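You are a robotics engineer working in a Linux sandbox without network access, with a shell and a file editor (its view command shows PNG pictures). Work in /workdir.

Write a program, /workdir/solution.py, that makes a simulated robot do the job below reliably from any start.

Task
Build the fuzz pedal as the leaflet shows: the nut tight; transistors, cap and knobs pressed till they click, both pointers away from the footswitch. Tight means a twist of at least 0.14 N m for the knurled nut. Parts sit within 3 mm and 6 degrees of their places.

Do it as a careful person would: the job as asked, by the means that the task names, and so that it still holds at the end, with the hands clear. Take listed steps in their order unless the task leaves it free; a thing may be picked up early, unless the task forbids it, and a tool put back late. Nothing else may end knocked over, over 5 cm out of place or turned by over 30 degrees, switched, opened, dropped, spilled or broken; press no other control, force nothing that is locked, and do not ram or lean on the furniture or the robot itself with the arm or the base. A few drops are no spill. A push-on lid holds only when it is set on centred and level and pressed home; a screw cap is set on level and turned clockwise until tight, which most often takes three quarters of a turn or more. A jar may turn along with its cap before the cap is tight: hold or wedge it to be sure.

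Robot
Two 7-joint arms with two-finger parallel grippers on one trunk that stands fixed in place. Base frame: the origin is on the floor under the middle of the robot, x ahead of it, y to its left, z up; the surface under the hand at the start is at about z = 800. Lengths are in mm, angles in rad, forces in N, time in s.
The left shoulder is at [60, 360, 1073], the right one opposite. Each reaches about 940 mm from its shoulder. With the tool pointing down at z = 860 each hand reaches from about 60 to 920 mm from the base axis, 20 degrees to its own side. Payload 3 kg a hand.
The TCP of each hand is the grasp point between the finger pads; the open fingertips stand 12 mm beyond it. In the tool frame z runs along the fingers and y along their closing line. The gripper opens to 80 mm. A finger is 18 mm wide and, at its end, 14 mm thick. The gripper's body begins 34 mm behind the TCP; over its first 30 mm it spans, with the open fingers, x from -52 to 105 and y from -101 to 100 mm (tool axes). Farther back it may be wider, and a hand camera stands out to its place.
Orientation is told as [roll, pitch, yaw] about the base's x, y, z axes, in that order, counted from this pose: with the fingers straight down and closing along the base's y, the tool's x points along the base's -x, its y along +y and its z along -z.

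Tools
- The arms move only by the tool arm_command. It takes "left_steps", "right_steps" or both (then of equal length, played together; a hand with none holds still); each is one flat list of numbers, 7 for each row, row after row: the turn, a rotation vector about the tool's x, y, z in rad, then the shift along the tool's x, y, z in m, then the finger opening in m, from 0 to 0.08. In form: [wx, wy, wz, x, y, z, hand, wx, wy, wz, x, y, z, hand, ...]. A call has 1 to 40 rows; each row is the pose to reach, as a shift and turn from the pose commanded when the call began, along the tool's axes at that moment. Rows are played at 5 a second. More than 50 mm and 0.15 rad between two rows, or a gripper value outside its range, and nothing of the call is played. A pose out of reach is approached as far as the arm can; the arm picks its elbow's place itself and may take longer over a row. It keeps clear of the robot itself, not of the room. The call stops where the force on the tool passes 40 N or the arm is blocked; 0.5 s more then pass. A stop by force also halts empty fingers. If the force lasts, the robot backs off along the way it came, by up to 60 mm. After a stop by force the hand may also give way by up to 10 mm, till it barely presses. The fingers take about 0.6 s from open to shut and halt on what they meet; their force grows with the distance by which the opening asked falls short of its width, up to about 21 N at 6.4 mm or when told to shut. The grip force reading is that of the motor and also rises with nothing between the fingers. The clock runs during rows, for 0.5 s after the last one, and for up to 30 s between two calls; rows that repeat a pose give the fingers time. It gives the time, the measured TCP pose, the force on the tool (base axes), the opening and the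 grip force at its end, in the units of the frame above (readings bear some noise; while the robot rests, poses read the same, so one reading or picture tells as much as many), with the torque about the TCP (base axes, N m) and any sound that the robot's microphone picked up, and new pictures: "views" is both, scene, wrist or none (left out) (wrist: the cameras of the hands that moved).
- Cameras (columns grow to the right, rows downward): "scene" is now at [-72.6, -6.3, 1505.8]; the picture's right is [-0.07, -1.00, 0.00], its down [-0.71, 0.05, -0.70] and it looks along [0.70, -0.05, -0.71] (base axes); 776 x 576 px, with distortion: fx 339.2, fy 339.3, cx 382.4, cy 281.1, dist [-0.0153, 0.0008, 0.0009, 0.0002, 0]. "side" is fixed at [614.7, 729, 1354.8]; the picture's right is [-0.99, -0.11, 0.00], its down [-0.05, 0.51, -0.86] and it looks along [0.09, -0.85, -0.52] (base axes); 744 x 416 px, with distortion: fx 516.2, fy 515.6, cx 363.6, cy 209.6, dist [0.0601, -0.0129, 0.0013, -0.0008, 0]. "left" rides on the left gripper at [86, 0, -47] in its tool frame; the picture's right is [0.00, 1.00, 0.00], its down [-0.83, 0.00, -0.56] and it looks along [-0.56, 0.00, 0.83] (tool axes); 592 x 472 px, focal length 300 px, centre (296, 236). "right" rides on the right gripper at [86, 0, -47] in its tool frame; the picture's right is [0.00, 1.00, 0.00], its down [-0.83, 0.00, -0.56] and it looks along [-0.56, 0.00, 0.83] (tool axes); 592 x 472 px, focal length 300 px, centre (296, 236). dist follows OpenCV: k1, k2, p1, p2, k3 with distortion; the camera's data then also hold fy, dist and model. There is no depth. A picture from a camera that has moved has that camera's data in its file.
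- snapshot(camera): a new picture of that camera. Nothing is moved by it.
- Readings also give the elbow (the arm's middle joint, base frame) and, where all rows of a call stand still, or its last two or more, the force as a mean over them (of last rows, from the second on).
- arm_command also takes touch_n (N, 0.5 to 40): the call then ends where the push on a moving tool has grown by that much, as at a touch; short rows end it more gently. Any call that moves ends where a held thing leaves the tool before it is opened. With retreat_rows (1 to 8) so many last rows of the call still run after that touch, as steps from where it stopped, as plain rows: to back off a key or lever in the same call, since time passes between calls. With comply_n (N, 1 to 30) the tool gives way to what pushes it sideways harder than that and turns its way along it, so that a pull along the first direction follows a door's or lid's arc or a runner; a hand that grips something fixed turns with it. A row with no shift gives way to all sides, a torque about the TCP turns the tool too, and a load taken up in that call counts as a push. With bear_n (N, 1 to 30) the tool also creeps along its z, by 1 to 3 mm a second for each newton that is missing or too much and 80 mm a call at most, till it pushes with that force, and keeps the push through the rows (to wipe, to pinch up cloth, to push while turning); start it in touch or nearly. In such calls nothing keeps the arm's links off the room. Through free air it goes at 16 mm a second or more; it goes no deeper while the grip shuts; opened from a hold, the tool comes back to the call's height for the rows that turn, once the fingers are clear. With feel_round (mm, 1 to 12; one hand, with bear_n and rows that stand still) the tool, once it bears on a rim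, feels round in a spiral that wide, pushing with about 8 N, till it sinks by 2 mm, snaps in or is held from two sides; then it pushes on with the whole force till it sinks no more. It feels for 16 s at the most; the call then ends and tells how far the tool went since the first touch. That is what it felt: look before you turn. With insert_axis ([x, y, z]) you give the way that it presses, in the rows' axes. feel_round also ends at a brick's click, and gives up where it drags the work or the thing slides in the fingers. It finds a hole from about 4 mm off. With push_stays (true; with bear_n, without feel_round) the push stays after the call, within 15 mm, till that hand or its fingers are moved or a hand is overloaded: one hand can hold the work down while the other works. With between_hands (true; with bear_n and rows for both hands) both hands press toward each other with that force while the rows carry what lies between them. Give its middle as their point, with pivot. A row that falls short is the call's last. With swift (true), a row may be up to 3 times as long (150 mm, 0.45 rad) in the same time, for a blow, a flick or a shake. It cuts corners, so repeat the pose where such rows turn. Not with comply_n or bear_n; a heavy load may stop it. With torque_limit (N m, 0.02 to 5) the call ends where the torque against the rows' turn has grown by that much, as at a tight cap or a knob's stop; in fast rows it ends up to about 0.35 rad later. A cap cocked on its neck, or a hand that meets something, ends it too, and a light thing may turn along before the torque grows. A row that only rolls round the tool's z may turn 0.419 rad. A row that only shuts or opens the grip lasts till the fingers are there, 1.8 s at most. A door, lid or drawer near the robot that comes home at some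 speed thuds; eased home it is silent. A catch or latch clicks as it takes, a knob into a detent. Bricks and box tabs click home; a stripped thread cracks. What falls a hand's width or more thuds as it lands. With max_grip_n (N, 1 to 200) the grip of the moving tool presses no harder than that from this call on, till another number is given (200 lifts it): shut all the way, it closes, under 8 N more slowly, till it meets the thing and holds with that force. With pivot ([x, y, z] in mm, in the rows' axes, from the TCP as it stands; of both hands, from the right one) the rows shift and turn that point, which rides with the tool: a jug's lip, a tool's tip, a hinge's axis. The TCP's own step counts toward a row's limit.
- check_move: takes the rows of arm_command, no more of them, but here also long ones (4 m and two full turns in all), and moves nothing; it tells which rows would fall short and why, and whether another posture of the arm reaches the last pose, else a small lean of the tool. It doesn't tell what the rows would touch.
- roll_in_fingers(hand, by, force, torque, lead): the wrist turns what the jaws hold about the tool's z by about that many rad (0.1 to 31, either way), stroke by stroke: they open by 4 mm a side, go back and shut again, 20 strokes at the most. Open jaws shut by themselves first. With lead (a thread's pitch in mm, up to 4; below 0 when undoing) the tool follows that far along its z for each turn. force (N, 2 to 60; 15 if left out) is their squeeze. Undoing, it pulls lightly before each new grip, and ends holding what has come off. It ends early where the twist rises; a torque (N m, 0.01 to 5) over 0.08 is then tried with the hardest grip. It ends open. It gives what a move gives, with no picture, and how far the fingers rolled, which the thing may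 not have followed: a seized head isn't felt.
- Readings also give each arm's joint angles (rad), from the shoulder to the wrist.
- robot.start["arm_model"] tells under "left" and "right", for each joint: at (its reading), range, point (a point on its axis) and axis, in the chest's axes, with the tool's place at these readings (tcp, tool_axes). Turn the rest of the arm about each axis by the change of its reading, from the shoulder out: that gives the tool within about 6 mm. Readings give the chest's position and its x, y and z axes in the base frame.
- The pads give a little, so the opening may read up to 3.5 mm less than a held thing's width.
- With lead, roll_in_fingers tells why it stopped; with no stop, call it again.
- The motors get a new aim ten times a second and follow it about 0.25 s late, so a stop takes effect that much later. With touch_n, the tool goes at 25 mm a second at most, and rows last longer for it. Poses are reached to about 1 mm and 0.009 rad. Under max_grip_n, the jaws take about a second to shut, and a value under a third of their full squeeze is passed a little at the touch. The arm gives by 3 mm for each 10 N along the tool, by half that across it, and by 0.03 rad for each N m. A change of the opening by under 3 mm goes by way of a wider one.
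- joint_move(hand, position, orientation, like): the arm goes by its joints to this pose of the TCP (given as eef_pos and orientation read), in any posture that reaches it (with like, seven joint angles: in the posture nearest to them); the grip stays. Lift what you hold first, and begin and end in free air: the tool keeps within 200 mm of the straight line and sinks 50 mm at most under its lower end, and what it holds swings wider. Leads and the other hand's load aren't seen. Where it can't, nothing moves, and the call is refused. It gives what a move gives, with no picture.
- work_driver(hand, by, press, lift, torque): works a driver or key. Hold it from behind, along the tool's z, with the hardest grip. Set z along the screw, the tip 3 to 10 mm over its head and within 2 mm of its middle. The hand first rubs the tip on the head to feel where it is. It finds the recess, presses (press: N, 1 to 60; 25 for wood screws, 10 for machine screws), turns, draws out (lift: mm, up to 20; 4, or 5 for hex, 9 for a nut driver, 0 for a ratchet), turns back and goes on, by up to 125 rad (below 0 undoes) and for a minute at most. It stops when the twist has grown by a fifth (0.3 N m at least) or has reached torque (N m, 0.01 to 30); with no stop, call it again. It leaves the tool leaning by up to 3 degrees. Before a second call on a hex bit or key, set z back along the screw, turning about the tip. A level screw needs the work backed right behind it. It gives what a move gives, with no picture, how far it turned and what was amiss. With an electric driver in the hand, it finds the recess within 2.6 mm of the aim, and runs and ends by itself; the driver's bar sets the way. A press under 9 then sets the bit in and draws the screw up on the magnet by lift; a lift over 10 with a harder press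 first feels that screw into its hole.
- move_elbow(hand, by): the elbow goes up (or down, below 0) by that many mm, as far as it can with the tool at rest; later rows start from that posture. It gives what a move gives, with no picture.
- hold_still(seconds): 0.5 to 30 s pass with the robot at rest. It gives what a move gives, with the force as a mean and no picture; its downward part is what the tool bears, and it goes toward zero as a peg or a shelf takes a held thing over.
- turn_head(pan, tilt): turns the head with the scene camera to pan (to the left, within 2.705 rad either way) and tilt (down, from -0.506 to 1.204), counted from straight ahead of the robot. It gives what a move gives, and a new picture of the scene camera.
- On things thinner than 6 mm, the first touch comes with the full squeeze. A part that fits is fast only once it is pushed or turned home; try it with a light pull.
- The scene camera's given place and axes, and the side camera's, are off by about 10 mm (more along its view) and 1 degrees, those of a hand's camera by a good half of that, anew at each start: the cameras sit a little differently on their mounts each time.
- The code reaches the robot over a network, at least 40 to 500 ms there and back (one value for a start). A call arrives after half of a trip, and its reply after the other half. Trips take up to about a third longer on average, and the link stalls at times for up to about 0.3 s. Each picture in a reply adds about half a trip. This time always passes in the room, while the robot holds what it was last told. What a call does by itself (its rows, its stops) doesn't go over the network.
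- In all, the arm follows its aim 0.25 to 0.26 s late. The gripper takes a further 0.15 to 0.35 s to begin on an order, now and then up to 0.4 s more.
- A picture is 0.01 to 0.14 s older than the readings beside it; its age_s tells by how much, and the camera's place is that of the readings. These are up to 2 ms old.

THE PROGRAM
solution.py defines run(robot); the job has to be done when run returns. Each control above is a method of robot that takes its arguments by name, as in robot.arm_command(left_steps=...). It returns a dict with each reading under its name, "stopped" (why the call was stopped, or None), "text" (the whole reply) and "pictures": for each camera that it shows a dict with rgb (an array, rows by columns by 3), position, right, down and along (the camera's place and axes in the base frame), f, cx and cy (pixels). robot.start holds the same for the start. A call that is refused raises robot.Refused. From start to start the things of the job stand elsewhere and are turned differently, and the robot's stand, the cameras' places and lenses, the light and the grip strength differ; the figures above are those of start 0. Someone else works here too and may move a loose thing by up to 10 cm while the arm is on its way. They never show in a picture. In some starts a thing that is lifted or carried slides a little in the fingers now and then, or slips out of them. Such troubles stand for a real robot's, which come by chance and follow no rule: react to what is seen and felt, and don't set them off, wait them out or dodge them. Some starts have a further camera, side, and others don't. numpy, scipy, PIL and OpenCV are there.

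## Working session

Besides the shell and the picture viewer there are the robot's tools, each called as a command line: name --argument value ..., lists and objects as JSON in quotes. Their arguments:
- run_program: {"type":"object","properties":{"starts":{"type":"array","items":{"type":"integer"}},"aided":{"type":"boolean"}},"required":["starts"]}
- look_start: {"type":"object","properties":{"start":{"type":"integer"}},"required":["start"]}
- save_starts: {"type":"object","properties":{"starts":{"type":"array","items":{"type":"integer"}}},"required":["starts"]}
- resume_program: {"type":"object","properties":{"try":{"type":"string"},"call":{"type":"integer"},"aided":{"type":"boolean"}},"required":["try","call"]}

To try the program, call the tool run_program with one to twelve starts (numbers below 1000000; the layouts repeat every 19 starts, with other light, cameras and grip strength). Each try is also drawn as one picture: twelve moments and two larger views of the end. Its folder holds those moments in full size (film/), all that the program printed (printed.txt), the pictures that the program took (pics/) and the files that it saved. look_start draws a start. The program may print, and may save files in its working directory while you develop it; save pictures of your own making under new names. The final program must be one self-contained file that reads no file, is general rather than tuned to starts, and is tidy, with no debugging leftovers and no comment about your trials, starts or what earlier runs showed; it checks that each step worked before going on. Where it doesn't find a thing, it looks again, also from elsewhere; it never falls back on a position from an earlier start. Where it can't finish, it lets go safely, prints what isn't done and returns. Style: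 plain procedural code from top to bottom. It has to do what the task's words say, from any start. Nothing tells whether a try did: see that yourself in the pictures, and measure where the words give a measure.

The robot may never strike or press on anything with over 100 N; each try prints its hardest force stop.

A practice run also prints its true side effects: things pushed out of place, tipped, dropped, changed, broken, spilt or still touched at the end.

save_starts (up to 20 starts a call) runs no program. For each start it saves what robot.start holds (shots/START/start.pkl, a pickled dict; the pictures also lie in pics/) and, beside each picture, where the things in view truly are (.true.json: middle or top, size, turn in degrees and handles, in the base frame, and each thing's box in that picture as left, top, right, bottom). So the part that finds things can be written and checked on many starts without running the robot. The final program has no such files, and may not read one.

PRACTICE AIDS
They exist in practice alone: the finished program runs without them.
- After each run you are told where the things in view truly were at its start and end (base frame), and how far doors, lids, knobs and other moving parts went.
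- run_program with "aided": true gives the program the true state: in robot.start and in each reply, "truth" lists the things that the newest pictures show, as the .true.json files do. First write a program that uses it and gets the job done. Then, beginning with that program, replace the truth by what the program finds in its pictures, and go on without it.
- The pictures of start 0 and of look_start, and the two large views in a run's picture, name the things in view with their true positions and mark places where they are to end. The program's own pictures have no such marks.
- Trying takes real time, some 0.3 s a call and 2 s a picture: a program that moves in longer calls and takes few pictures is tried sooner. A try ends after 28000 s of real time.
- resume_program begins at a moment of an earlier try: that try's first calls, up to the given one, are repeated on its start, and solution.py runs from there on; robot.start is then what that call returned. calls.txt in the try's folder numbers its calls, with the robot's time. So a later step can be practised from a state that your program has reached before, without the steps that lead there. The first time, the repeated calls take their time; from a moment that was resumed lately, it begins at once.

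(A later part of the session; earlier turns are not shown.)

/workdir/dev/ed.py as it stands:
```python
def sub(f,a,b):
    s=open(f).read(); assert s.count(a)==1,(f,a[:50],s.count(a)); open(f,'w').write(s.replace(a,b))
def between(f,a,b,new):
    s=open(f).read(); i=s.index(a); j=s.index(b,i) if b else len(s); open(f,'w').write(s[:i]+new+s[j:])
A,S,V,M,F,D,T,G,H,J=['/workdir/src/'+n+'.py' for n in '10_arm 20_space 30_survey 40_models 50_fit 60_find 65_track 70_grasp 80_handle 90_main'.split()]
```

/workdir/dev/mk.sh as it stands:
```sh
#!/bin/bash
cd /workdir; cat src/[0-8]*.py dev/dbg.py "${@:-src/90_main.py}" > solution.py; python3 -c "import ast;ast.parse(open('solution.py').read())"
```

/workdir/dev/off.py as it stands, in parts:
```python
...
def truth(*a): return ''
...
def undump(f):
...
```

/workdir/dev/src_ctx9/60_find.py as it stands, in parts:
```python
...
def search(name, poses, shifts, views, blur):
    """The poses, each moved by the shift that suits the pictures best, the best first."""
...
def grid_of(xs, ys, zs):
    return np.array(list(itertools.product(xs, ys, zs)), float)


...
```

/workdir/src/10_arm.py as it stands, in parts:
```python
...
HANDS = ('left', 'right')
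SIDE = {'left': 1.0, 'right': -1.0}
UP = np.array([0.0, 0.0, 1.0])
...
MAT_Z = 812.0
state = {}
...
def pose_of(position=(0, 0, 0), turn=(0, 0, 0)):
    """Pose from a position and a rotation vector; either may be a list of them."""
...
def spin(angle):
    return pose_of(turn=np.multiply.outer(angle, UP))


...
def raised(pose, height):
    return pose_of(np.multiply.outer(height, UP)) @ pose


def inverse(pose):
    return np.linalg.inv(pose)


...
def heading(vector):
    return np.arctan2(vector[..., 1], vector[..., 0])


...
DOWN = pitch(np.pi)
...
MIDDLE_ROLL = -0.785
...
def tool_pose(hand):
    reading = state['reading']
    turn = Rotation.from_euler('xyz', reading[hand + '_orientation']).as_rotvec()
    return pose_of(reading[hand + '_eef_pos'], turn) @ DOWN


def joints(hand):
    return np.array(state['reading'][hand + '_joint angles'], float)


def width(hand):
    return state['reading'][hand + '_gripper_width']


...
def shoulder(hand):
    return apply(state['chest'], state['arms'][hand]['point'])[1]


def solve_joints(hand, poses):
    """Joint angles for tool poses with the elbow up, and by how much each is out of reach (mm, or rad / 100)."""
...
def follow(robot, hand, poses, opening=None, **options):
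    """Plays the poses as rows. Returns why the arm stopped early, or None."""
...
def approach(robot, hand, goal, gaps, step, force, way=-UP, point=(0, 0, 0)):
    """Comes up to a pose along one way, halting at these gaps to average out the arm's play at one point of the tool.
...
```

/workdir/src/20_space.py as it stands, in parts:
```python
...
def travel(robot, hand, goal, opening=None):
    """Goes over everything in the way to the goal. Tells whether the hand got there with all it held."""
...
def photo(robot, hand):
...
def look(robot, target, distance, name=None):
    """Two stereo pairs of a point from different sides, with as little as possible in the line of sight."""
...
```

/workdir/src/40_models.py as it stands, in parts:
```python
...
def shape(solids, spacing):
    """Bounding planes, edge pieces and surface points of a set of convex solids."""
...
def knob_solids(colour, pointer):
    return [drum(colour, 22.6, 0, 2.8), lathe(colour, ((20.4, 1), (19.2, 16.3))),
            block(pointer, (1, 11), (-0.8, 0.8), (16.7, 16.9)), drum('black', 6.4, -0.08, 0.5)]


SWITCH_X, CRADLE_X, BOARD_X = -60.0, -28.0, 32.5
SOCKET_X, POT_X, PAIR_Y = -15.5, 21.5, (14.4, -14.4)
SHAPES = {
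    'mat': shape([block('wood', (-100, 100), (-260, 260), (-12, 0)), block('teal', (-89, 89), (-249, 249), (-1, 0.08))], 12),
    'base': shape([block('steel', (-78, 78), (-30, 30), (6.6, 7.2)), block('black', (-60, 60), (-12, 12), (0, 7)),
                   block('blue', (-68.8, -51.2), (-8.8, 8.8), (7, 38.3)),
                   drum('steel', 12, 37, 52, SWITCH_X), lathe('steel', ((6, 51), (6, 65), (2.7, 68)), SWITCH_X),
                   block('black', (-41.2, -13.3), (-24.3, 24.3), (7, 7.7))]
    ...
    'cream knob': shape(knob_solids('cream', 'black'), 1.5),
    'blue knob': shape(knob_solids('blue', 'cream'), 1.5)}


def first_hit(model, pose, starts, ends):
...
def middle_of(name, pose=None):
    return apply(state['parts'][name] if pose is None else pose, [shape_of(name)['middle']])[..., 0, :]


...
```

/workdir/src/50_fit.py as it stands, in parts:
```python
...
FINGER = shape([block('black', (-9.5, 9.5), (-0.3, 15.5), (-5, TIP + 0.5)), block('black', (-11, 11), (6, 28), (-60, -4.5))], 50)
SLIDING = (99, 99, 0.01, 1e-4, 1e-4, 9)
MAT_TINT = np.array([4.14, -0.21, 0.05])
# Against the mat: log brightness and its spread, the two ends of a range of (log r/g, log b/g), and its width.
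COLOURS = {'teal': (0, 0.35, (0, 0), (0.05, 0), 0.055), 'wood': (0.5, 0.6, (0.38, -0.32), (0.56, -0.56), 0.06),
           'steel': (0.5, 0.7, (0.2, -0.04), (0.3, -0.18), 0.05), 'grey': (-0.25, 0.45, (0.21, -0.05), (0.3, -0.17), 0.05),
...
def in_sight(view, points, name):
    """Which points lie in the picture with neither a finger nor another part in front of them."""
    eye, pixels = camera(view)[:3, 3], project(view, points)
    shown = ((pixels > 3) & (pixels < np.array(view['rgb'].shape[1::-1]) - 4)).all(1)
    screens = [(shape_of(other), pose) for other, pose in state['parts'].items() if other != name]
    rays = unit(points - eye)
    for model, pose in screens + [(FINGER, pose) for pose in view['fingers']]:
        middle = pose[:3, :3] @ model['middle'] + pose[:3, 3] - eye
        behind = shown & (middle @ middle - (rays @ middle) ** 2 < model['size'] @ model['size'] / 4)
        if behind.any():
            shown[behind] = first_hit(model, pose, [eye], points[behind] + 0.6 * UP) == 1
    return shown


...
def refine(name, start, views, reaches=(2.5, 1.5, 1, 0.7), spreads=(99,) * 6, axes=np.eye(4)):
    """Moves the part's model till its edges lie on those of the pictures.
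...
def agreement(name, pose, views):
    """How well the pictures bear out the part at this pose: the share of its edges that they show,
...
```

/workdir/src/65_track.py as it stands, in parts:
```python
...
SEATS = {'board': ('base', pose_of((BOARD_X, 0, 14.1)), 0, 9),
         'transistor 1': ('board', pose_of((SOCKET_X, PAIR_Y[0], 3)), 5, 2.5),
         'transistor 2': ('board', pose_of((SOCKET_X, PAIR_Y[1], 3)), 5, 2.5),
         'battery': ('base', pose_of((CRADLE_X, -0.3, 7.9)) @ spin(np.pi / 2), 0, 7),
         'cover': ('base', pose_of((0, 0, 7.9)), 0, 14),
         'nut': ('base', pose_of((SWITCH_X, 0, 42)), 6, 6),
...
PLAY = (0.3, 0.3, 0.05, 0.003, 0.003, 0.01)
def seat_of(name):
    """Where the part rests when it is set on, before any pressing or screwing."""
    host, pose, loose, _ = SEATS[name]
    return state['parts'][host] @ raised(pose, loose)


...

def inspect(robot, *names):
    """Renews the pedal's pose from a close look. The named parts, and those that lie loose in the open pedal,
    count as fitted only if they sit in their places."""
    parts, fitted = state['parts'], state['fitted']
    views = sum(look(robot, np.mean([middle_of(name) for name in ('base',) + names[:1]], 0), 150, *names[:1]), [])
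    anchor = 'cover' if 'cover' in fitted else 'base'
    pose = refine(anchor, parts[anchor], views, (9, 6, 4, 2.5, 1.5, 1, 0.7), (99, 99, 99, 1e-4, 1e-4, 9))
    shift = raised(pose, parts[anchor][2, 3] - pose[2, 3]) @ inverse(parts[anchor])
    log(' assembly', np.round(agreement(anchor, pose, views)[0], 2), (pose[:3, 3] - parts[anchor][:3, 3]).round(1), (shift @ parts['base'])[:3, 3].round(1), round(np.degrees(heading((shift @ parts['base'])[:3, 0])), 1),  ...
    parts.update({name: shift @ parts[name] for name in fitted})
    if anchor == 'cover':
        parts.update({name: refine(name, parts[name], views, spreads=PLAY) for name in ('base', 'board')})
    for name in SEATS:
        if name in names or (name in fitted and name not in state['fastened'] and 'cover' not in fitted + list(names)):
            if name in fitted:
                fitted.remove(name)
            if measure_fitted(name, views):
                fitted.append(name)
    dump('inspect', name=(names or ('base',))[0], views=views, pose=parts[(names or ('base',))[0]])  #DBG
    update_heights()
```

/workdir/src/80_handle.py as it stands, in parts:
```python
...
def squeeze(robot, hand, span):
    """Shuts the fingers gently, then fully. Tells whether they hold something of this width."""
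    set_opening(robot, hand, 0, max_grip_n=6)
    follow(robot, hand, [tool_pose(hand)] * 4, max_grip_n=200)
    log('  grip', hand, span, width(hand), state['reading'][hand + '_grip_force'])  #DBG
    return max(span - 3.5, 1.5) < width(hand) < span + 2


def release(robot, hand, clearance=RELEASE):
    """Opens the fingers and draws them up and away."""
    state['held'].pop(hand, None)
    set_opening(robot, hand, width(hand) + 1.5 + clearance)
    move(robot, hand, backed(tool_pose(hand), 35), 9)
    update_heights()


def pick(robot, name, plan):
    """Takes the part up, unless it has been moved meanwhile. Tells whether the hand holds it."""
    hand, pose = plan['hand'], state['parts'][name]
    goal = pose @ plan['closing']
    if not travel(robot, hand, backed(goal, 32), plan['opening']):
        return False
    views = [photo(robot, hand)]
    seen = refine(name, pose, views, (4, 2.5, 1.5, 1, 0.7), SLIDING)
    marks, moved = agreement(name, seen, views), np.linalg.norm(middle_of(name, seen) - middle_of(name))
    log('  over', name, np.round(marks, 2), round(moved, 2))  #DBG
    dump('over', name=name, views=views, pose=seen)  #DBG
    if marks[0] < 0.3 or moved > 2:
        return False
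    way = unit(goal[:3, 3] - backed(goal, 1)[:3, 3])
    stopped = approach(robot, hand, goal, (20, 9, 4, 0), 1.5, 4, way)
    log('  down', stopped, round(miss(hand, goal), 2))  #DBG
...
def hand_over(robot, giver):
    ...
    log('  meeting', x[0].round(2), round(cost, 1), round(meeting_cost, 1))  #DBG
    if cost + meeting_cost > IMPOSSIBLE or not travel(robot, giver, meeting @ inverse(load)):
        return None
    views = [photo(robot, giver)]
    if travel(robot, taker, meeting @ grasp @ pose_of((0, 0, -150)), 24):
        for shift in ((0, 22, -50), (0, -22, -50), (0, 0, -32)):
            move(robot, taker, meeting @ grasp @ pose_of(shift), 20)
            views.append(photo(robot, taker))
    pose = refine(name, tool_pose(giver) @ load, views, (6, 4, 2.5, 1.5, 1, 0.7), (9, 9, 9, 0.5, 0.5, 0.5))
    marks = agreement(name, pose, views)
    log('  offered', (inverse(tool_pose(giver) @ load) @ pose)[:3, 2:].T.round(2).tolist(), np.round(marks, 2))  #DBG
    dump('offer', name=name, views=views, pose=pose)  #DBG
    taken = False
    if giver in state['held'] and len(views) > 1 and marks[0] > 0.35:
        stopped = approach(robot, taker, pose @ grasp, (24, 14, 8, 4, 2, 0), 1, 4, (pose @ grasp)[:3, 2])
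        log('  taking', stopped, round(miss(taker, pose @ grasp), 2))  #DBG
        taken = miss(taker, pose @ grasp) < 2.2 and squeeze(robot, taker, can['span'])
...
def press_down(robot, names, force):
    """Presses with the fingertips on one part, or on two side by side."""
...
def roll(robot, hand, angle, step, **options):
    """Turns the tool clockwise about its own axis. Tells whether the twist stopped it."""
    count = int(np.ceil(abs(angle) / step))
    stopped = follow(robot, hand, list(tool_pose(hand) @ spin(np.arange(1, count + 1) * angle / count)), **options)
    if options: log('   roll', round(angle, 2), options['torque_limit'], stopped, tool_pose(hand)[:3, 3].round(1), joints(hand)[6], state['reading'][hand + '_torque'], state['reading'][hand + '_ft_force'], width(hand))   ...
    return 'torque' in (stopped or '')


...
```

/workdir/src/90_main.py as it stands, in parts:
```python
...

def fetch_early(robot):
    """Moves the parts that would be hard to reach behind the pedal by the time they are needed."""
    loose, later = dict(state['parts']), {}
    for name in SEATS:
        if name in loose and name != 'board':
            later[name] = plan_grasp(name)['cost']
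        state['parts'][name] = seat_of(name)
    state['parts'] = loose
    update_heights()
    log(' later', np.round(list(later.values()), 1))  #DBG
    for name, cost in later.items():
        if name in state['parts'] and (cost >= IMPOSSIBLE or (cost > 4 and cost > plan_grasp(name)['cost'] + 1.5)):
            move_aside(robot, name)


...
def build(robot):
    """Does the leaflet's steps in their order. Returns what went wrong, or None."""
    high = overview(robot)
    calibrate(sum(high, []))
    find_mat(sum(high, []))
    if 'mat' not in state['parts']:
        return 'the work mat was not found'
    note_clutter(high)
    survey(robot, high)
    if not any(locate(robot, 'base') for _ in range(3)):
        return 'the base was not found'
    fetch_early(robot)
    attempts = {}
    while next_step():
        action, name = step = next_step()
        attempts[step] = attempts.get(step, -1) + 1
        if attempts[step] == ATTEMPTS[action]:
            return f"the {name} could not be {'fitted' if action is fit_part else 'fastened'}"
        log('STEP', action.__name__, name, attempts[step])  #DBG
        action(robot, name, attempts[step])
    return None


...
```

```bash
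cd /workdir; cat > /tmp/e3.py <<'E'
exec(open('/workdir/dev/ed.py').read())
sub(M,"""    'blue knob': shape(knob_solids('blue', 'cream'), 1.5)}
""","""    'blue knob': shape(knob_solids('blue', 'cream'), 1.5)}
SHAPES['base and cover'] = shape(SHAPES['base']['solids'] + [(colour, corners + COVER_Z * UP) for colour, corners in SHAPES['cover']['solids']], 3.0)
""")
sub(M,"SWITCH_X, CRADLE_X, BOARD_X = -60.0, -28.0, 32.5","SWITCH_X, CRADLE_X, BOARD_X, COVER_Z = -60.0, -28.0, 32.5, 7.9")
sub(T,"pose_of((0, 0, 7.9)), 0, 14)","pose_of((0, 0, COVER_Z)), 0, 14)")
sub(F,"if other != name]","if other not in name]")
sub(F,"SLIDING = (99, 99, 0.01, 1e-4, 1e-4, 9)\n","SLIDING = (99, 99, 0.01, 1e-4, 1e-4, 9)\nLEVEL = (99, 99, 99, 1e-4, 1e-4, 9)\nWIDE = (4, 2.5, 1.5, 1, 0.7)\n")
for f in (D,T,H):
    s=open(f).read().replace("(4, 2.5, 1.5, 1, 0.7)","WIDE").replace("(99, 99, 99, 1e-4, 1e-4, 9)","LEVEL").replace("(6, 4, 2.5, 1.5, 1, 0.7)","(6, *WIDE)"); open(f,'w').write(s)
between(T,"def inspect(robot","    for name in SEATS:\n        if name in names or",'''def measure_pedal(views, closed):
    """Renews the pose of the base with all that is fitted to it. If it has been moved, it is sought farther off."""
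    parts, model = state['parts'], 'base and cover' if closed else 'base'
    pose = refine(model, parts['base'], views, (9, 6, *WIDE), LEVEL)
    if agreement(model, pose, views)[0] < 0.5:
        steps = np.arange(-105, 106, 3)
        far = search(model, parts['base'] @ spin(np.arange(-0.6, 0.61, 0.05)), grid_of(steps, steps, [0]), views[::2], 3)[0]
        pose = max(pose, refine(model, far, views, (9, 6, *WIDE), LEVEL), key=lambda fit: agreement(model, fit, views)[2])
    shift = raised(pose, MAT_Z - pose[2, 3]) @ inverse(parts['base'])
    log(' assembly', np.round(agreement(model, pose, views)[0], 2), (pose[:3, 3] - parts['base'][:3, 3]).round(1), (shift @ parts['base'])[:3, 3].round(1), round(np.degrees(heading((shift @ parts['base'])[:3, 0])), 1), truth('base'))  #DBG
    parts.update({name: shift @ parts[name] for name in state['fitted']})
    if closed:
        parts['board'] = refine('board', parts['board'], views, WIDE, PLAY)


def inspect(robot, *names):
    """Renews the pedal's pose from a close look. The named parts, and those that lie loose in the open pedal,
    count as fitted only if they sit in their places."""
    fitted = state['fitted']
    views = sum(look(robot, np.mean([middle_of(name) for name in ('base',) + names[:1]], 0), 150, *names[:1]), [])
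    closed = 'cover' in fitted + list(names)
    measure_pedal(views, closed)
''')
sub(T,"not in state['fastened'] and 'cover' not in fitted + list(names)):","not in state['fastened'] and not closed):")
sub(T,"pose=parts[(names","pose=state['parts'][(names")
sub(J,"""        return 'the base was not found'
""","""        return 'the base was not found'
    state['parts']['base'][2, 3] = MAT_Z
""")
E
python3 /tmp/e3.py; dev/mk.sh; cat > dev/t_x.py <<'E'
exec(open('/workdir/dev/off.py').read())
np.set_printoptions(precision=1,suppress=True,linewidth=220)
rng=np.random.default_rng(1); L=[]
log=lambda *a:L.append(a)
fs=sorted(glob.glob('/workdir/runs/036_start*/d*_inspect_*.pkl'))
for f in fs[int(sys.argv[1])::7]:
    d=undump(f); P=state['parts']; v=d['views']; closed='cover' in state['fitted']
    measure_pedal(v,closed); b=P['base'].copy(); a0=L[-1][1]
    a=rng.uniform(0,7); S=pose_of(b[:3,3]+rng.uniform(5,80)*np.array([np.cos(a),np.sin(a),0]))@spin(rng.uniform(-.4,.4))@pose_of(-b[:3,3])
    for n in state['fitted']: P[n]=S@P[n]
    t=time.time(); measure_pedal(v,closed); print(f[23:26],f[28:],closed,a0,L[-1][1],(P['base']-b)[:2,3],np.degrees(heading(P['base'][:3,0])-heading(b[:3,0])).round(1),round(time.time()-t))
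E
export OMP_NUM_THREADS=1; (python3 dev/t_x.py 0 > dev/o1.txt 2>&1 & python3 dev/t_x.py 3 > dev/o2.txt 2>&1; wait); cat dev/o1.txt dev/o2.txt
```

```text
190 006_inspect_board.pkl False 0.65 0.37 [-22.4   0.2] 0.5 15
190 030_inspect_nut.pkl True 0.62 0.45 [-14.7   0.3] 0.1 17
192 009_inspect_base.pkl False 0.74 0.53 [-4.3  0. ] 0.0 15
192 032_inspect_base.pkl False 0.75 0.53 [4.6 0.1] 0.0 15
193 014_inspect_transistor2.pkl False 0.78 0.33 [-0.9  3.4] -3.5 13
193 032_inspect_transistor2.pkl False 0.68 0.66 [-0.1 -0. ] 0.0 12
193 055_inspect_base.pkl True 0.54 0.56 [0.  0.1] 0.1 11
194 011_inspect_transistor1.pkl False 0.75 0.39 [0.1 3.5] -3.2 10
194 033_inspect_base.pkl False 0.65 0.33 [7.1 3.3] 3.8 11
194 051_inspect_base.pkl True 0.69 0.68 [-0.  -0.1] -0.1 13
196 014_inspect_transistor2.pkl False 0.78 0.75 [ 0. -0.] -0.0 9
196 030_inspect_base.pkl False 0.76 0.51 [ 6.4 -0.1] -0.0 12
196 048_inspect_nut.pkl True 0.66 0.47 [19.8 -1.6] -0.8 10
198 014_inspect_board.pkl False 0.76 0.73 [0. 0.] 0.0 9
198 036_inspect_nut.pkl True 0.77 0.74 [0. 0.] 0.0 9
200 018_inspect_transistor2.pkl False 0.73 0.5 [-6.3  0.1] -0.0 9
200 040_inspect_cap.pkl True 0.71 0.29 [-24.3  -5.7] 6.6 12
202 016_inspect_base.pkl False 0.79 0.78 [-0.1 -0. ] -0.0 10
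204 020_inspect_base.pkl False 0.73 0.7 [0.1 0.2] 0.2 13
205 010_inspect_transistor1.pkl False 0.74 0.33 [-34.8   3.1] -3.9 14
205 031_inspect_nut.pkl True 0.64 0.65 [-0. -0.] 0.0 2
206 006_inspect_board.pkl False 0.74 0.37 [ 5.1 -4.9] 4.7 13
206 030_inspect_nut.pkl True 0.77 0.59 [-15.7  -0.1] -0.0 14
206 046_inspect_blueknob.pkl True 0.74 0.53 [12.8  0.7] 0.0 1
208 024_inspect_cover.pkl True 0.66 0.56 [-25.7   0.2] 0.0 11
208 040_inspect_base.pkl True 0.64 0.46 [27.9  0.3] -0.0 11
190 015_inspect_transistor1.pkl False 0.71 0.3 [-19.9  -2.6] 2.3 14
190 036_inspect_cap.pkl True 0.52 0.48 [ 0. -0.] 0.0 18
192 020_inspect_base.pkl False 0.73 0.49 [5.8 0.1] -0.1 15
192 041_inspect_base.pkl False 0.74 0.52 [4.7 0. ] 0.0 15
193 024_inspect_base.pkl False 0.75 0.38 [-0.2  2.2] -2.4 14
193 041_inspect_nut.pkl True 0.56 0.56 [0. 0.] 0.0 15
193 063_inspect_creamknob.pkl True 0.58 0.61 [-0.   0.1] 0.0 12
194 022_inspect_transistor1.pkl False 0.7 0.4 [-0.6  2.8] -3.0 10
194 043_inspect_base.pkl True 0.7 0.26 [18.1 -2.6] 5.6 13
194 057_inspect_base.pkl True 0.67 0.67 [ 0. -0.] -0.0 11
196 021_inspect_base.pkl False 0.78 0.75 [0. 0.] 0.0 11
196 036_inspect_base.pkl False 0.78 0.52 [ 4.9 -0. ] -0.0 11
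196 059_inspect_creamknob.pkl True 0.64 0.38 [30.  -0.4] -1.2 11
198 023_inspect_transistor1.pkl False 0.74 0.71 [-0.  0.] 0.0 9
198 048_inspect_blueknob.pkl True 0.74 0.49 [17.1  0.3] -0.4 10
200 026_inspect_battery.pkl False 0.72 0.5 [-14.8  -0.1] 0.0 9
200 053_inspect_blueknob.pkl True 0.68 0.55 [-14.8   0.1] -0.2 11
204 011_inspect_transistor1.pkl False 0.69 0.68 [ 0.1 -0.1] -0.1 12
204 026_inspect_base.pkl False 0.71 0.68 [0.  0.2] 0.1 14
205 019_inspect_base.pkl False 0.73 0.43 [15.2 -0.1] -0.0 13
205 042_inspect_creamknob.pkl True 0.64 0.66 [-0. -0.] 0.1 1
206 015_inspect_transistor1.pkl False 0.78 0.44 [-0.9  2.3] 4.3 12
206 033_inspect_nut.pkl True 0.71 0.51 [-2.3 -1.6] -1.9 15
208 011_inspect_transistor1.pkl False 0.69 0.71 [0.5 0.1] 0.2 9
208 032_inspect_base.pkl True 0.72 0.62 [-24.4  -0.1] -0.0 12
208 046_inspect_base.pkl True 0.6 0.44 [30.   0.4] -0.0 11
```

```bash
cd /workdir; cat > /tmp/e3.py <<'E'
exec(open('/workdir/dev/ed.py').read())
between(T,"def measure_pedal(","def inspect(robot",'''def measure_pedal(views, closed):
    """Renews the pose of the base with all that is fitted to it. If it has been moved, it is sought farther off."""
    parts, model, known = state['parts'], 'base and cover' if closed else 'base', state['parts']['base']
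    riders = {name: inverse(known) @ parts[name] for name in state['fitted']}
    fits = []
    for extent in (0, 12, 100):
        pose = known
        for name in riders:
            del parts[name]
        for size, turn in ((extent, 0.6), (12, 0.1)) * (extent > 0):
            steps = np.arange(-size, size + 1, 3)
            pose = search(model, pose @ spin(np.arange(-turn, turn + 0.01, 0.05)), grid_of(steps, steps, [0]), views[::2], 3)[0]
        parts.update({name: pose @ rider for name, rider in riders.items()})
        pose = refine(model, pose, views, (9, 6, *WIDE), LEVEL)
        fits.append((min(agreement(model, pose, views)[:2]) - 0.05 * (extent > 0), pose))
        if fits[-1][0] > 0.6:
            break
    mark, pose = max(fits, key=lambda fit: fit[0])
    parts.update({name: raised(pose, MAT_Z - pose[2, 3]) @ rider for name, rider in riders.items()})
    log(' assembly', np.round(mark, 2), (pose[:3, 3] - known[:3, 3]).round(1), parts['base'][:3, 3].round(1), round(np.degrees(heading(pose[:3, 0])), 1), len(fits), truth('base'))  #DBG
    if closed:
        parts['board'] = refine('board', parts['board'], views, WIDE, PLAY)


''')
E
python3 /tmp/e3.py; dev/mk.sh; sed -i 's/a0=L\[-1\]\[1\]/a0=(L[-1][1],L[-1][5],np.round(agreement("base and cover" if closed else "base",b,v)[:2],2).tolist())/; s/::7\]/::9]/' dev/t_x.py
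export OMP_NUM_THREADS=1; (python3 dev/t_x.py 0 > dev/o1.txt 2>&1 & python3 dev/t_x.py 3 > dev/o2.txt 2>&1; wait); cat dev/o1.txt dev/o2.txt | sed 's/np.float64//; s/_inspect//'
```

```text
190 006_board.pkl False ((0.65), 1, [0.65, 0.87]) 0.24 [-7.5  1.6] 2.6 11
190 032_nut.pkl True ((0.45), 3, [0.45, 0.66]) 0.41 [-0. -0.] -0.0 13
192 023_base.pkl False ((0.74), 1, [0.74, 0.88]) 0.69 [ 0. -0.] 0.0 11
193 010_transistor1.pkl False ((0.77), 1, [0.77, 0.89]) 0.72 [-0.  0.] 0.0 12
193 036_cover.pkl True ((0.66), 1, [0.6, 0.77]) 0.49 [22.5  0.2] 0.0 13
193 063_creamknob.pkl True ((0.58), 3, [0.56, 0.77]) 0.52 [0. 0.] -0.0 11
194 027_base.pkl False ((0.69), 1, [0.68, 0.88]) 0.64 [0. 0.] 0.0 3
194 051_base.pkl True ((0.69), 1, [0.64, 0.7]) 0.64 [-0. -0.] -0.0 14
196 016_transistor1.pkl False ((0.79), 1, [0.72, 0.88]) 0.73 [0. 0.] -0.0 11
196 039_battery.pkl False ((0.78), 1, [0.65, 0.87]) 0.72 [-0.  0.] 0.0 2
196 067_blueknob.pkl True ((0.59), 3, [0.57, 0.73]) 0.55 [0. 0.] 0.0 12
198 040_cap.pkl True ((0.66), 1, [0.66, 0.75]) 0.6 [0. 0.] 0.0 10
200 026_battery.pkl False ((0.72), 1, [0.7, 0.88]) 0.44 [22.2  0.2] -0.1 10
202 011_transistor1.pkl False ((0.72), 1, [0.71, 0.89]) 0.44 [25.7  0.1] 0.1 10
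204 020_base.pkl False ((0.73), 1, [0.71, 0.88]) 0.67 [ 0. -0.] -0.0 3
205 015_transistor1.pkl False ((0.7), 1, [0.67, 0.88]) 0.65 [0. 0.] 0.0 10
205 046_base.pkl True ((0.57), 3, [0.54, 0.72]) 0.52 [0.  0.1] 0.0 10
206 026_cover.pkl True ((0.68), 1, [0.59, 0.67]) 0.63 [ 0. -0.] 0.0 3
206 047_blueknob.pkl True ((0.68), 1, [0.6, 0.66]) 0.62 [ 0.1 -0.1] -0.0 3
208 032_base.pkl True ((0.68), 1, [0.71, 0.68]) 0.62 [-0.  0.] 0.0 11
190 015_transistor1.pkl False ((0.71), 1, [0.69, 0.89]) 0.66 [-0. -0.] -0.0 11
190 041_creamknob.pkl True ((0.43), 3, [0.42, 0.73]) 0.37 [ 0.1 -0. ] 0.0 11
192 032_base.pkl False ((0.75), 1, [0.75, 0.88]) 0.7 [0. 0.] 0.0 11
193 016_transistor2.pkl False ((0.72), 1, [0.69, 0.87]) 0.51 [ 2.7 -0. ] 0.0 12
193 046_base.pkl True ((0.57), 3, [0.56, 0.74]) 0.52 [-0. -0.] -0.0 12
194 007_board.pkl False ((0.73), 1, [0.73, 0.88]) 0.68 [-0. -0.] -0.0 2
194 036_battery.pkl False ((0.7), 1, [0.7, 0.87]) 0.62 [0. 0.] 0.0 2
194 057_base.pkl True ((0.67), 1, [0.62, 0.7]) 0.62 [ 0. -0.] -0.0 13
196 024_base.pkl False ((0.79), 1, [0.74, 0.89]) 0.26 [-33.  -2.] 4.0 12
196 048_nut.pkl True ((0.66), 1, [0.64, 0.78]) 0.62 [-0.   0.2] 0.0 3
198 022_transistor2.pkl False ((0.72), 1, [0.68, 0.88]) 0.67 [-0.  0.] 0.0 2
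200 007_base.pkl False ((0.76), 1, [0.69, 0.91]) 0.71 [-0.  0.] 0.0 11
200 036_nut.pkl True ((0.64), 1, [0.67, 0.64]) 0.56 [-11.6  -0.2] 0.1 11
202 018_base.pkl False ((0.71), 1, [0.67, 0.87]) 0.66 [-0. -0.] 0.0 10
204 026_base.pkl False ((0.71), 1, [0.7, 0.88]) 0.67 [ 0. -0.] -0.0 2
205 026_cover.pkl True ((0.68), 1, [0.61, 0.67]) 0.63 [-0.  0.] 0.0 12
206 006_board.pkl False ((0.74), 1, [0.59, 0.87]) 0.69 [-0. -0.] -0.0 10
206 032_nut.pkl True ((0.64), 1, [0.48, 0.65]) 0.58 [-0.1  0. ] 0.0 13
208 015_transistor2.pkl False ((0.77), 1, [0.72, 0.89]) 0.72 [0. 0.] 0.0 2
208 038_base.pkl True ((0.58), 3, [0.57, 0.7]) 0.53 [-0. -0.] 0.0 10
```

```bash
cd /workdir; for d in runs/036_start{190,193,194,196,198,200,205,206,208}; do echo $d; W=150 dev/L $(basename $d) | grep "roll\|STEP tighten" | grep -v "0.08 None" | sed 's/stopped in row//'; done
```

```text
runs/036_start190
947 STEP tighten_nut nut 0
1131 roll 4.2 0.08  21 TORQUE [555.1 0. 868.9] -2.498 [0.0, -0.02, -0.07] [0.6, 1.2, 0.2] 20.8
1149 roll 0.9 0.185  6 (TORQUE [555.1 0.6 868.9] 1.136 [-0.05, -0.03, -0.08] [-0.4, 1.4, -0.2] 20.9
runs/036_start193
1121 STEP tighten_nut nut 0
1276 roll 4.2 0.08  21 TORQUE [655.6 100. 869. ] -2.519 [-0.03, 0.0, 0.01] [0.6, 1.6, 1.2] 20.9
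1292 roll 0.9 0.185  12 TORQUE [654.2 100.1 870. ] 0.85 [0.01, 0.02, -0.06] [-0.3, 0.4, 0.3] 20.3
runs/036_start194
runs/036_start196
1080 STEP tighten_nut nut 0
1230 roll 4.2 0.08  21 TORQUE [605.3 -50.7 869.4] 1.244 [-0.02, 0.03, -0.07] [0.1, -0.6, 0.2] 20.9
1246 roll 0.9 0.185  13 TORQUE [604.7 -49.7 868.3] -2.126 [-0.01, -0.03, -0.08] [-0.4, -0.2, 1.5] 20.3
runs/036_start198
929 STEP tighten_nut nut 0
1087 roll 4.2 0.08  21 TORQUE [ 654.6 -101.5 870.3] 1.063 [-0.12, 0.02, 0.04] [-0.1, 0.4, 0.2] 20.2
1102 roll 0.9 0.185  7 (TORQUE [ 654. -100.1 869.5] -2.351 [-0.04, -0.04, -0.11] [-0.3, -0.7, 0.4] 21.1
runs/036_start200
819 STEP tighten_nut nut 0
962 roll 4.2 0.08  21 TORQUE [655.7 -98.6 868.6] 1.187 [-0.02, 0.0, 0.0] [-0.3, 0.8, 0.7] 20.3
976 roll 0.9 0.185  7 (TORQUE [655.9 -98.3 869.4] -2.353 [-0.03, -0.03, -0.1] [-0.7, -0.4, 0.8] 21.0
runs/036_start205
734 STEP tighten_nut nut 0
878 roll 4.2 0.08  21 TORQUE [656.5 49.3 868.7] -2.477 [0.02, 0.0, 0.02] [2.1, -0.9, 0.5] 21.0
896 roll 0.9 0.185  21 TORQUE [656.2 49.8 869. ] 0.581 [0.0, 0.07, 0.07] [0.4, -0.5, -0.4] 20.6
runs/036_start206
851 STEP tighten_nut nut 0
898 STEP tighten_nut nut 1
1038 STEP tighten_nut nut 2
1084 roll 4.2 0.08  21 TORQUE [657.8 -48.9 867. ] 1.042 [-0.08, 0.0, 0.05] [-0.3, -0.1, 0.8] 21.4
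1099 roll 0.9 0.155  5 (TORQUE [658.4 -49.7 868.2] -2.522 [-0.01, -0.06, -0.08] [-0.4, 0.0, 0.1] 20.4
runs/036_start208
690 STEP tighten_nut nut 0
836 roll 4.2 0.08  21 TORQUE [707.2 0.3 868.1] -2.625 [0.04, 0.08, -0.07] [1.5, 0.2, 0.5] 20.6
850 roll 0.9 0.185  7 (TORQUE [706.9 0.7 869.5] 1.025 [-0.02, 0.0, -0.01] [0.1, -0.3, 0.9] 21.0
```

```bash
cd /workdir; ls runs | tr '\n' ' ' | cut -c1-1500
```

```text
002_start0 003_start0 004_start0 005_start0 006_start0 007_start0 008_start0 009_start0 010_start0 011_start0 012_start0 013_start0 014_start0 015_start0 016_start0 017_start0 018_start0 019_start0 020_start0 021_start0 022_start3 023_start3 024_start100 024_start101 024_start102 024_start105 024_start107 024_start109 024_start110 024_start111 024_start113 024_start95 024_start97 024_start99 026_start116 027_start120 027_start126 027_start128 027_start132 028_start0 029_start4 030_start0 031_start0 032_start0 033_start0 033_start11 034_start138 035_start138 036_start190 036_start192 036_start193 036_start194 036_start196 036_start198 036_start200 036_start202 036_start204 036_start205 036_start206 036_start208 
```

```bash
cd /workdir; cat > dev/main_x.py <<'E'
exec_placeholder = None
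E
python3 - <<'E'
s=open('/workdir/src/90_main.py').read()
s=s.replace("    for name in SEATS:\n        if name not in state['fitted']:","    for name in ('board','cover','nut','cap'):\n        if name not in state['fitted']:")
s=s.replace("    fetch_early(robot)\n","")
s+='''

def tell(robot, hand, what):
    tq = state['reading'][hand + '_torque'][2]
    photo(robot, hand)
    log('  X', what, 'q7', joints(hand)[6], 'Tz', tq, state['reading'][hand + '_torque'][2], 'Fz', state['reading'][hand + '_ft_force'][2], 'w', width(hand), 'nut', truth('nut'), 'cover', truth('cover')[-10:])


def turn_nut(robot, twist):
    upright = pose_of(seat_of('nut')[:3, 3] + (15.5 - SEATS['nut'][2]) * UP) @ DOWN
    hand = min(HANDS, key=lambda hand: np.linalg.norm(upright[:3, 3] - shoulder(hand)))
    start = upright @ spin(SIDE[hand] * (solve_joints(hand, upright[None])[0][0, 6] - MIDDLE_ROLL) - 2.1)
    travel(robot, hand, raised(start, 35), 32)
    def regrip(first=False):
        approach(robot, hand, start, (12, 4, 0) if first else (0, 0), 2, 4); squeeze(robot, hand, 21.5)
        return joints(hand)[6]
    def back(begun):
        follow(robot, hand, [tool_pose(hand)] * 3, 32)
        for _ in range(3):
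            if abs(joints(hand)[6] - begun) > 0.2:
                roll(robot, hand, SIDE[hand] * (joints(hand)[6] - begun), 0.3)
    for stroke in range(14):
        begun = regrip(stroke == 0)
        snug = roll(robot, hand, 4.2 if stroke < 8 else 1.0, 0.2 if stroke < 8 else 0.05, bear_n=4, torque_limit=0.06)
        tell(robot, hand, 'stroke')
        back(begun)
        if snug: break
    for lim in (0.1, 0.14, 0.185, 0.185, 0.23):
        begun = regrip(); tell(robot, hand, 'gripped')
        roll(robot, hand, 0.9, 0.04, bear_n=4, torque_limit=lim); tell(robot, hand, f'limit {lim}')
        back(begun)
    for sign in (1, -1, 1):
        begun = regrip(); tell(robot, hand, 'gripped')
        for k in range(7):
            roll(robot, hand, sign * 0.05, 0.05, bear_n=4, torque_limit=2) if sign > 0 else roll(robot, hand, sign * 0.05, 0.05)
            tell(robot, hand, f'step {sign}')
        back(begun)
    release(robot, hand)
    return True


_move = move
def move(robot, hand, goal, step=45.0, opening=None, **options):
    if options.get('touch_n') == 10:
        return None
    return _move(robot, hand, goal, step, opening, **options)


def press_home(robot, name, attempt):
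    for force in (6, 12, 20, 30):
        press_down(robot, (name,), force)
        inspect(robot, name)
    state['fastened'].append(name)
'''
open('/workdir/dev/main_x.py','w').write(s)
E
dev/mk.sh dev/main_x.py
```

```text
(no output)
```

run_program --starts '[0,11]' --aided true

```text
start 0: the program ran to its end; ended at 868 s after 525 calls; force stops 0; side effects: none; picture: runs/037_start0/film.png
truly, at the start (base frame, mm): fuzz circuit board middle [659.0, -100.0, 840.0], turned -90.0 degrees; nine volt battery middle [777.0, -156.0, 816.0], turned -79.0 degrees; pedal cover middle [615.0, 105.0, 829.0], turned -90.0 degrees; germanium transistor middle [556.0, -246.0, 820.0], turned 81.0 degrees; germanium transistor middle [509.0, 32.0, 808.0], turned 86.0 degrees; knurled nut middle [730.0, 124.0, 805.0], turned 60.0 degrees; footswitch cap middle [491.0, 107.0, 806.0], turned 45.0 degrees; pointer knob middle [729.0, 248.0, 808.0], turned -48.0 degrees; pointer knob middle [753.0, 76.0, 808.0], turned -98.0 degrees; jack plug middle [768.0, -260.0, 807.0], turned -90.0 degrees; jack plug middle [768.0, -300.0, 807.0], turned -90.0 degrees; fuzz pedal leaflet middle [615.0, -485.0, 933.0], turned -90.0 degrees; jack plug middle [776.0, -133.0, 807.0], turned -74.0 degrees; jack plug middle [765.0, -95.0, 807.0], turned -74.0 degrees; cell tester middle [800.0, -420.0, 814.0], turned -90.0 degrees; pedal base middle [615.0, 0.0, 846.0], turned -90.0 degrees
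truly, at the end (base frame, mm): fuzz circuit board middle [647.0, -1.0, 846.0], turned -89.0 degrees; nine volt battery middle [777.0, -156.0, 816.0], turned -79.0 degrees; pedal cover middle [614.0, 0.0, 837.0], turned -90.0 degrees; germanium transistor middle [556.0, -246.0, 820.0], turned 81.0 degrees; germanium transistor middle [509.0, 32.0, 808.0], turned 86.0 degrees; knurled nut middle [555.0, 0.0, 859.0], turned 57.0 degrees; footswitch cap middle [555.0, 0.0, 878.0], turned -102.0 degrees; pointer knob middle [729.0, 248.0, 808.0], turned -48.0 degrees; pointer knob middle [753.0, 76.0, 808.0], turned -98.0 degrees; fuzz pedal leaflet middle [615.0, -485.0, 933.0], turned -90.0 degrees
truly, parts that move: cable tester out socket turns from 0 (shut) to 30 (open) degrees: 0 at the start, 0 to 0 on the way, 0 at the end; cable tester test button slides from 0 (shut) to 3 (open) mm: -0 at the start, -0 to -0 on the way, -0 at the end; cable tester in socket turns from 0 (shut) to 30 (open) degrees: 0 at the start, 0 to 0 on the way, 0 at the end
The pedal is built.

start 11: the program ran to its end; ended at 754 s after 485 calls; force stops 0; side effects: none; picture: runs/037_start11/film.png
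truly, at the start (base frame, mm): fuzz circuit board middle [659.0, -150.0, 840.0], turned -90.0 degrees; nine volt battery middle [588.0, -279.0, 820.0], turned 163.0 degrees; pedal cover middle [574.0, 53.0, 829.0], turned 110.0 degrees; germanium transistor middle [495.0, -92.0, 808.0], turned 33.0 degrees; germanium transistor middle [759.0, 21.0, 808.0], turned 75.0 degrees; knurled nut middle [579.0, -136.0, 817.0], turned 166.0 degrees; footswitch cap middle [749.0, -130.0, 806.0], turned 164.0 degrees; pointer knob middle [502.0, 183.0, 813.0], turned 162.0 degrees; pointer knob middle [728.0, 198.0, 808.0], turned 63.0 degrees; jack plug middle [768.0, -215.0, 807.0], turned -90.0 degrees; jack plug middle [768.0, -175.0, 807.0], turned -90.0 degrees; pedal base middle [615.0, -50.0, 846.0], turned -90.0 degrees; jack plug middle [768.0, -310.0, 807.0], turned -90.0 degrees; pedal work board middle [615.0, -50.0, 810.0], turned -90.0 degrees; cable tester in socket middle [822.0, -80.0, 841.0], turned to 0.0 degrees (shut 0.0, open 30.0); jack plug middle [768.0, -350.0, 807.0], turned -90.0 degrees
truly, at the end (base frame, mm): fuzz circuit board middle [647.0, -50.0, 846.0], turned -89.0 degrees; nine volt battery middle [588.0, -279.0, 820.0], turned 163.0 degrees; pedal cover middle [614.0, -48.0, 837.0], turned -90.0 degrees; germanium transistor middle [495.0, -92.0, 808.0], turned 33.0 degrees; germanium transistor middle [759.0, 21.0, 808.0], turned 75.0 degrees; knurled nut middle [554.0, -49.0, 859.0], turned -120.0 degrees; footswitch cap middle [554.0, -49.0, 878.0], turned 169.0 degrees; pointer knob middle [502.0, 183.0, 813.0], turned 162.0 degrees; pointer knob middle [728.0, 198.0, 808.0], turned 63.0 degrees; fuzz pedal leaflet middle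 [615.0, -535.0, 933.0], turned -90.0 degrees
truly, parts that move: cable tester in socket turns from 0 (shut) to 30 (open) degrees: 0 at the start, 0 to 0 on the way, 0 at the end; cable tester out socket turns from 0 (shut) to 30 (open) degrees: 0 at the start, 0 to 0 on the way, 0 at the end; cable tester test button slides from 0 (shut) to 3 (open) mm: -0 at the start, -0 to -0 on the way, -0 at the end
The pedal is built.
```

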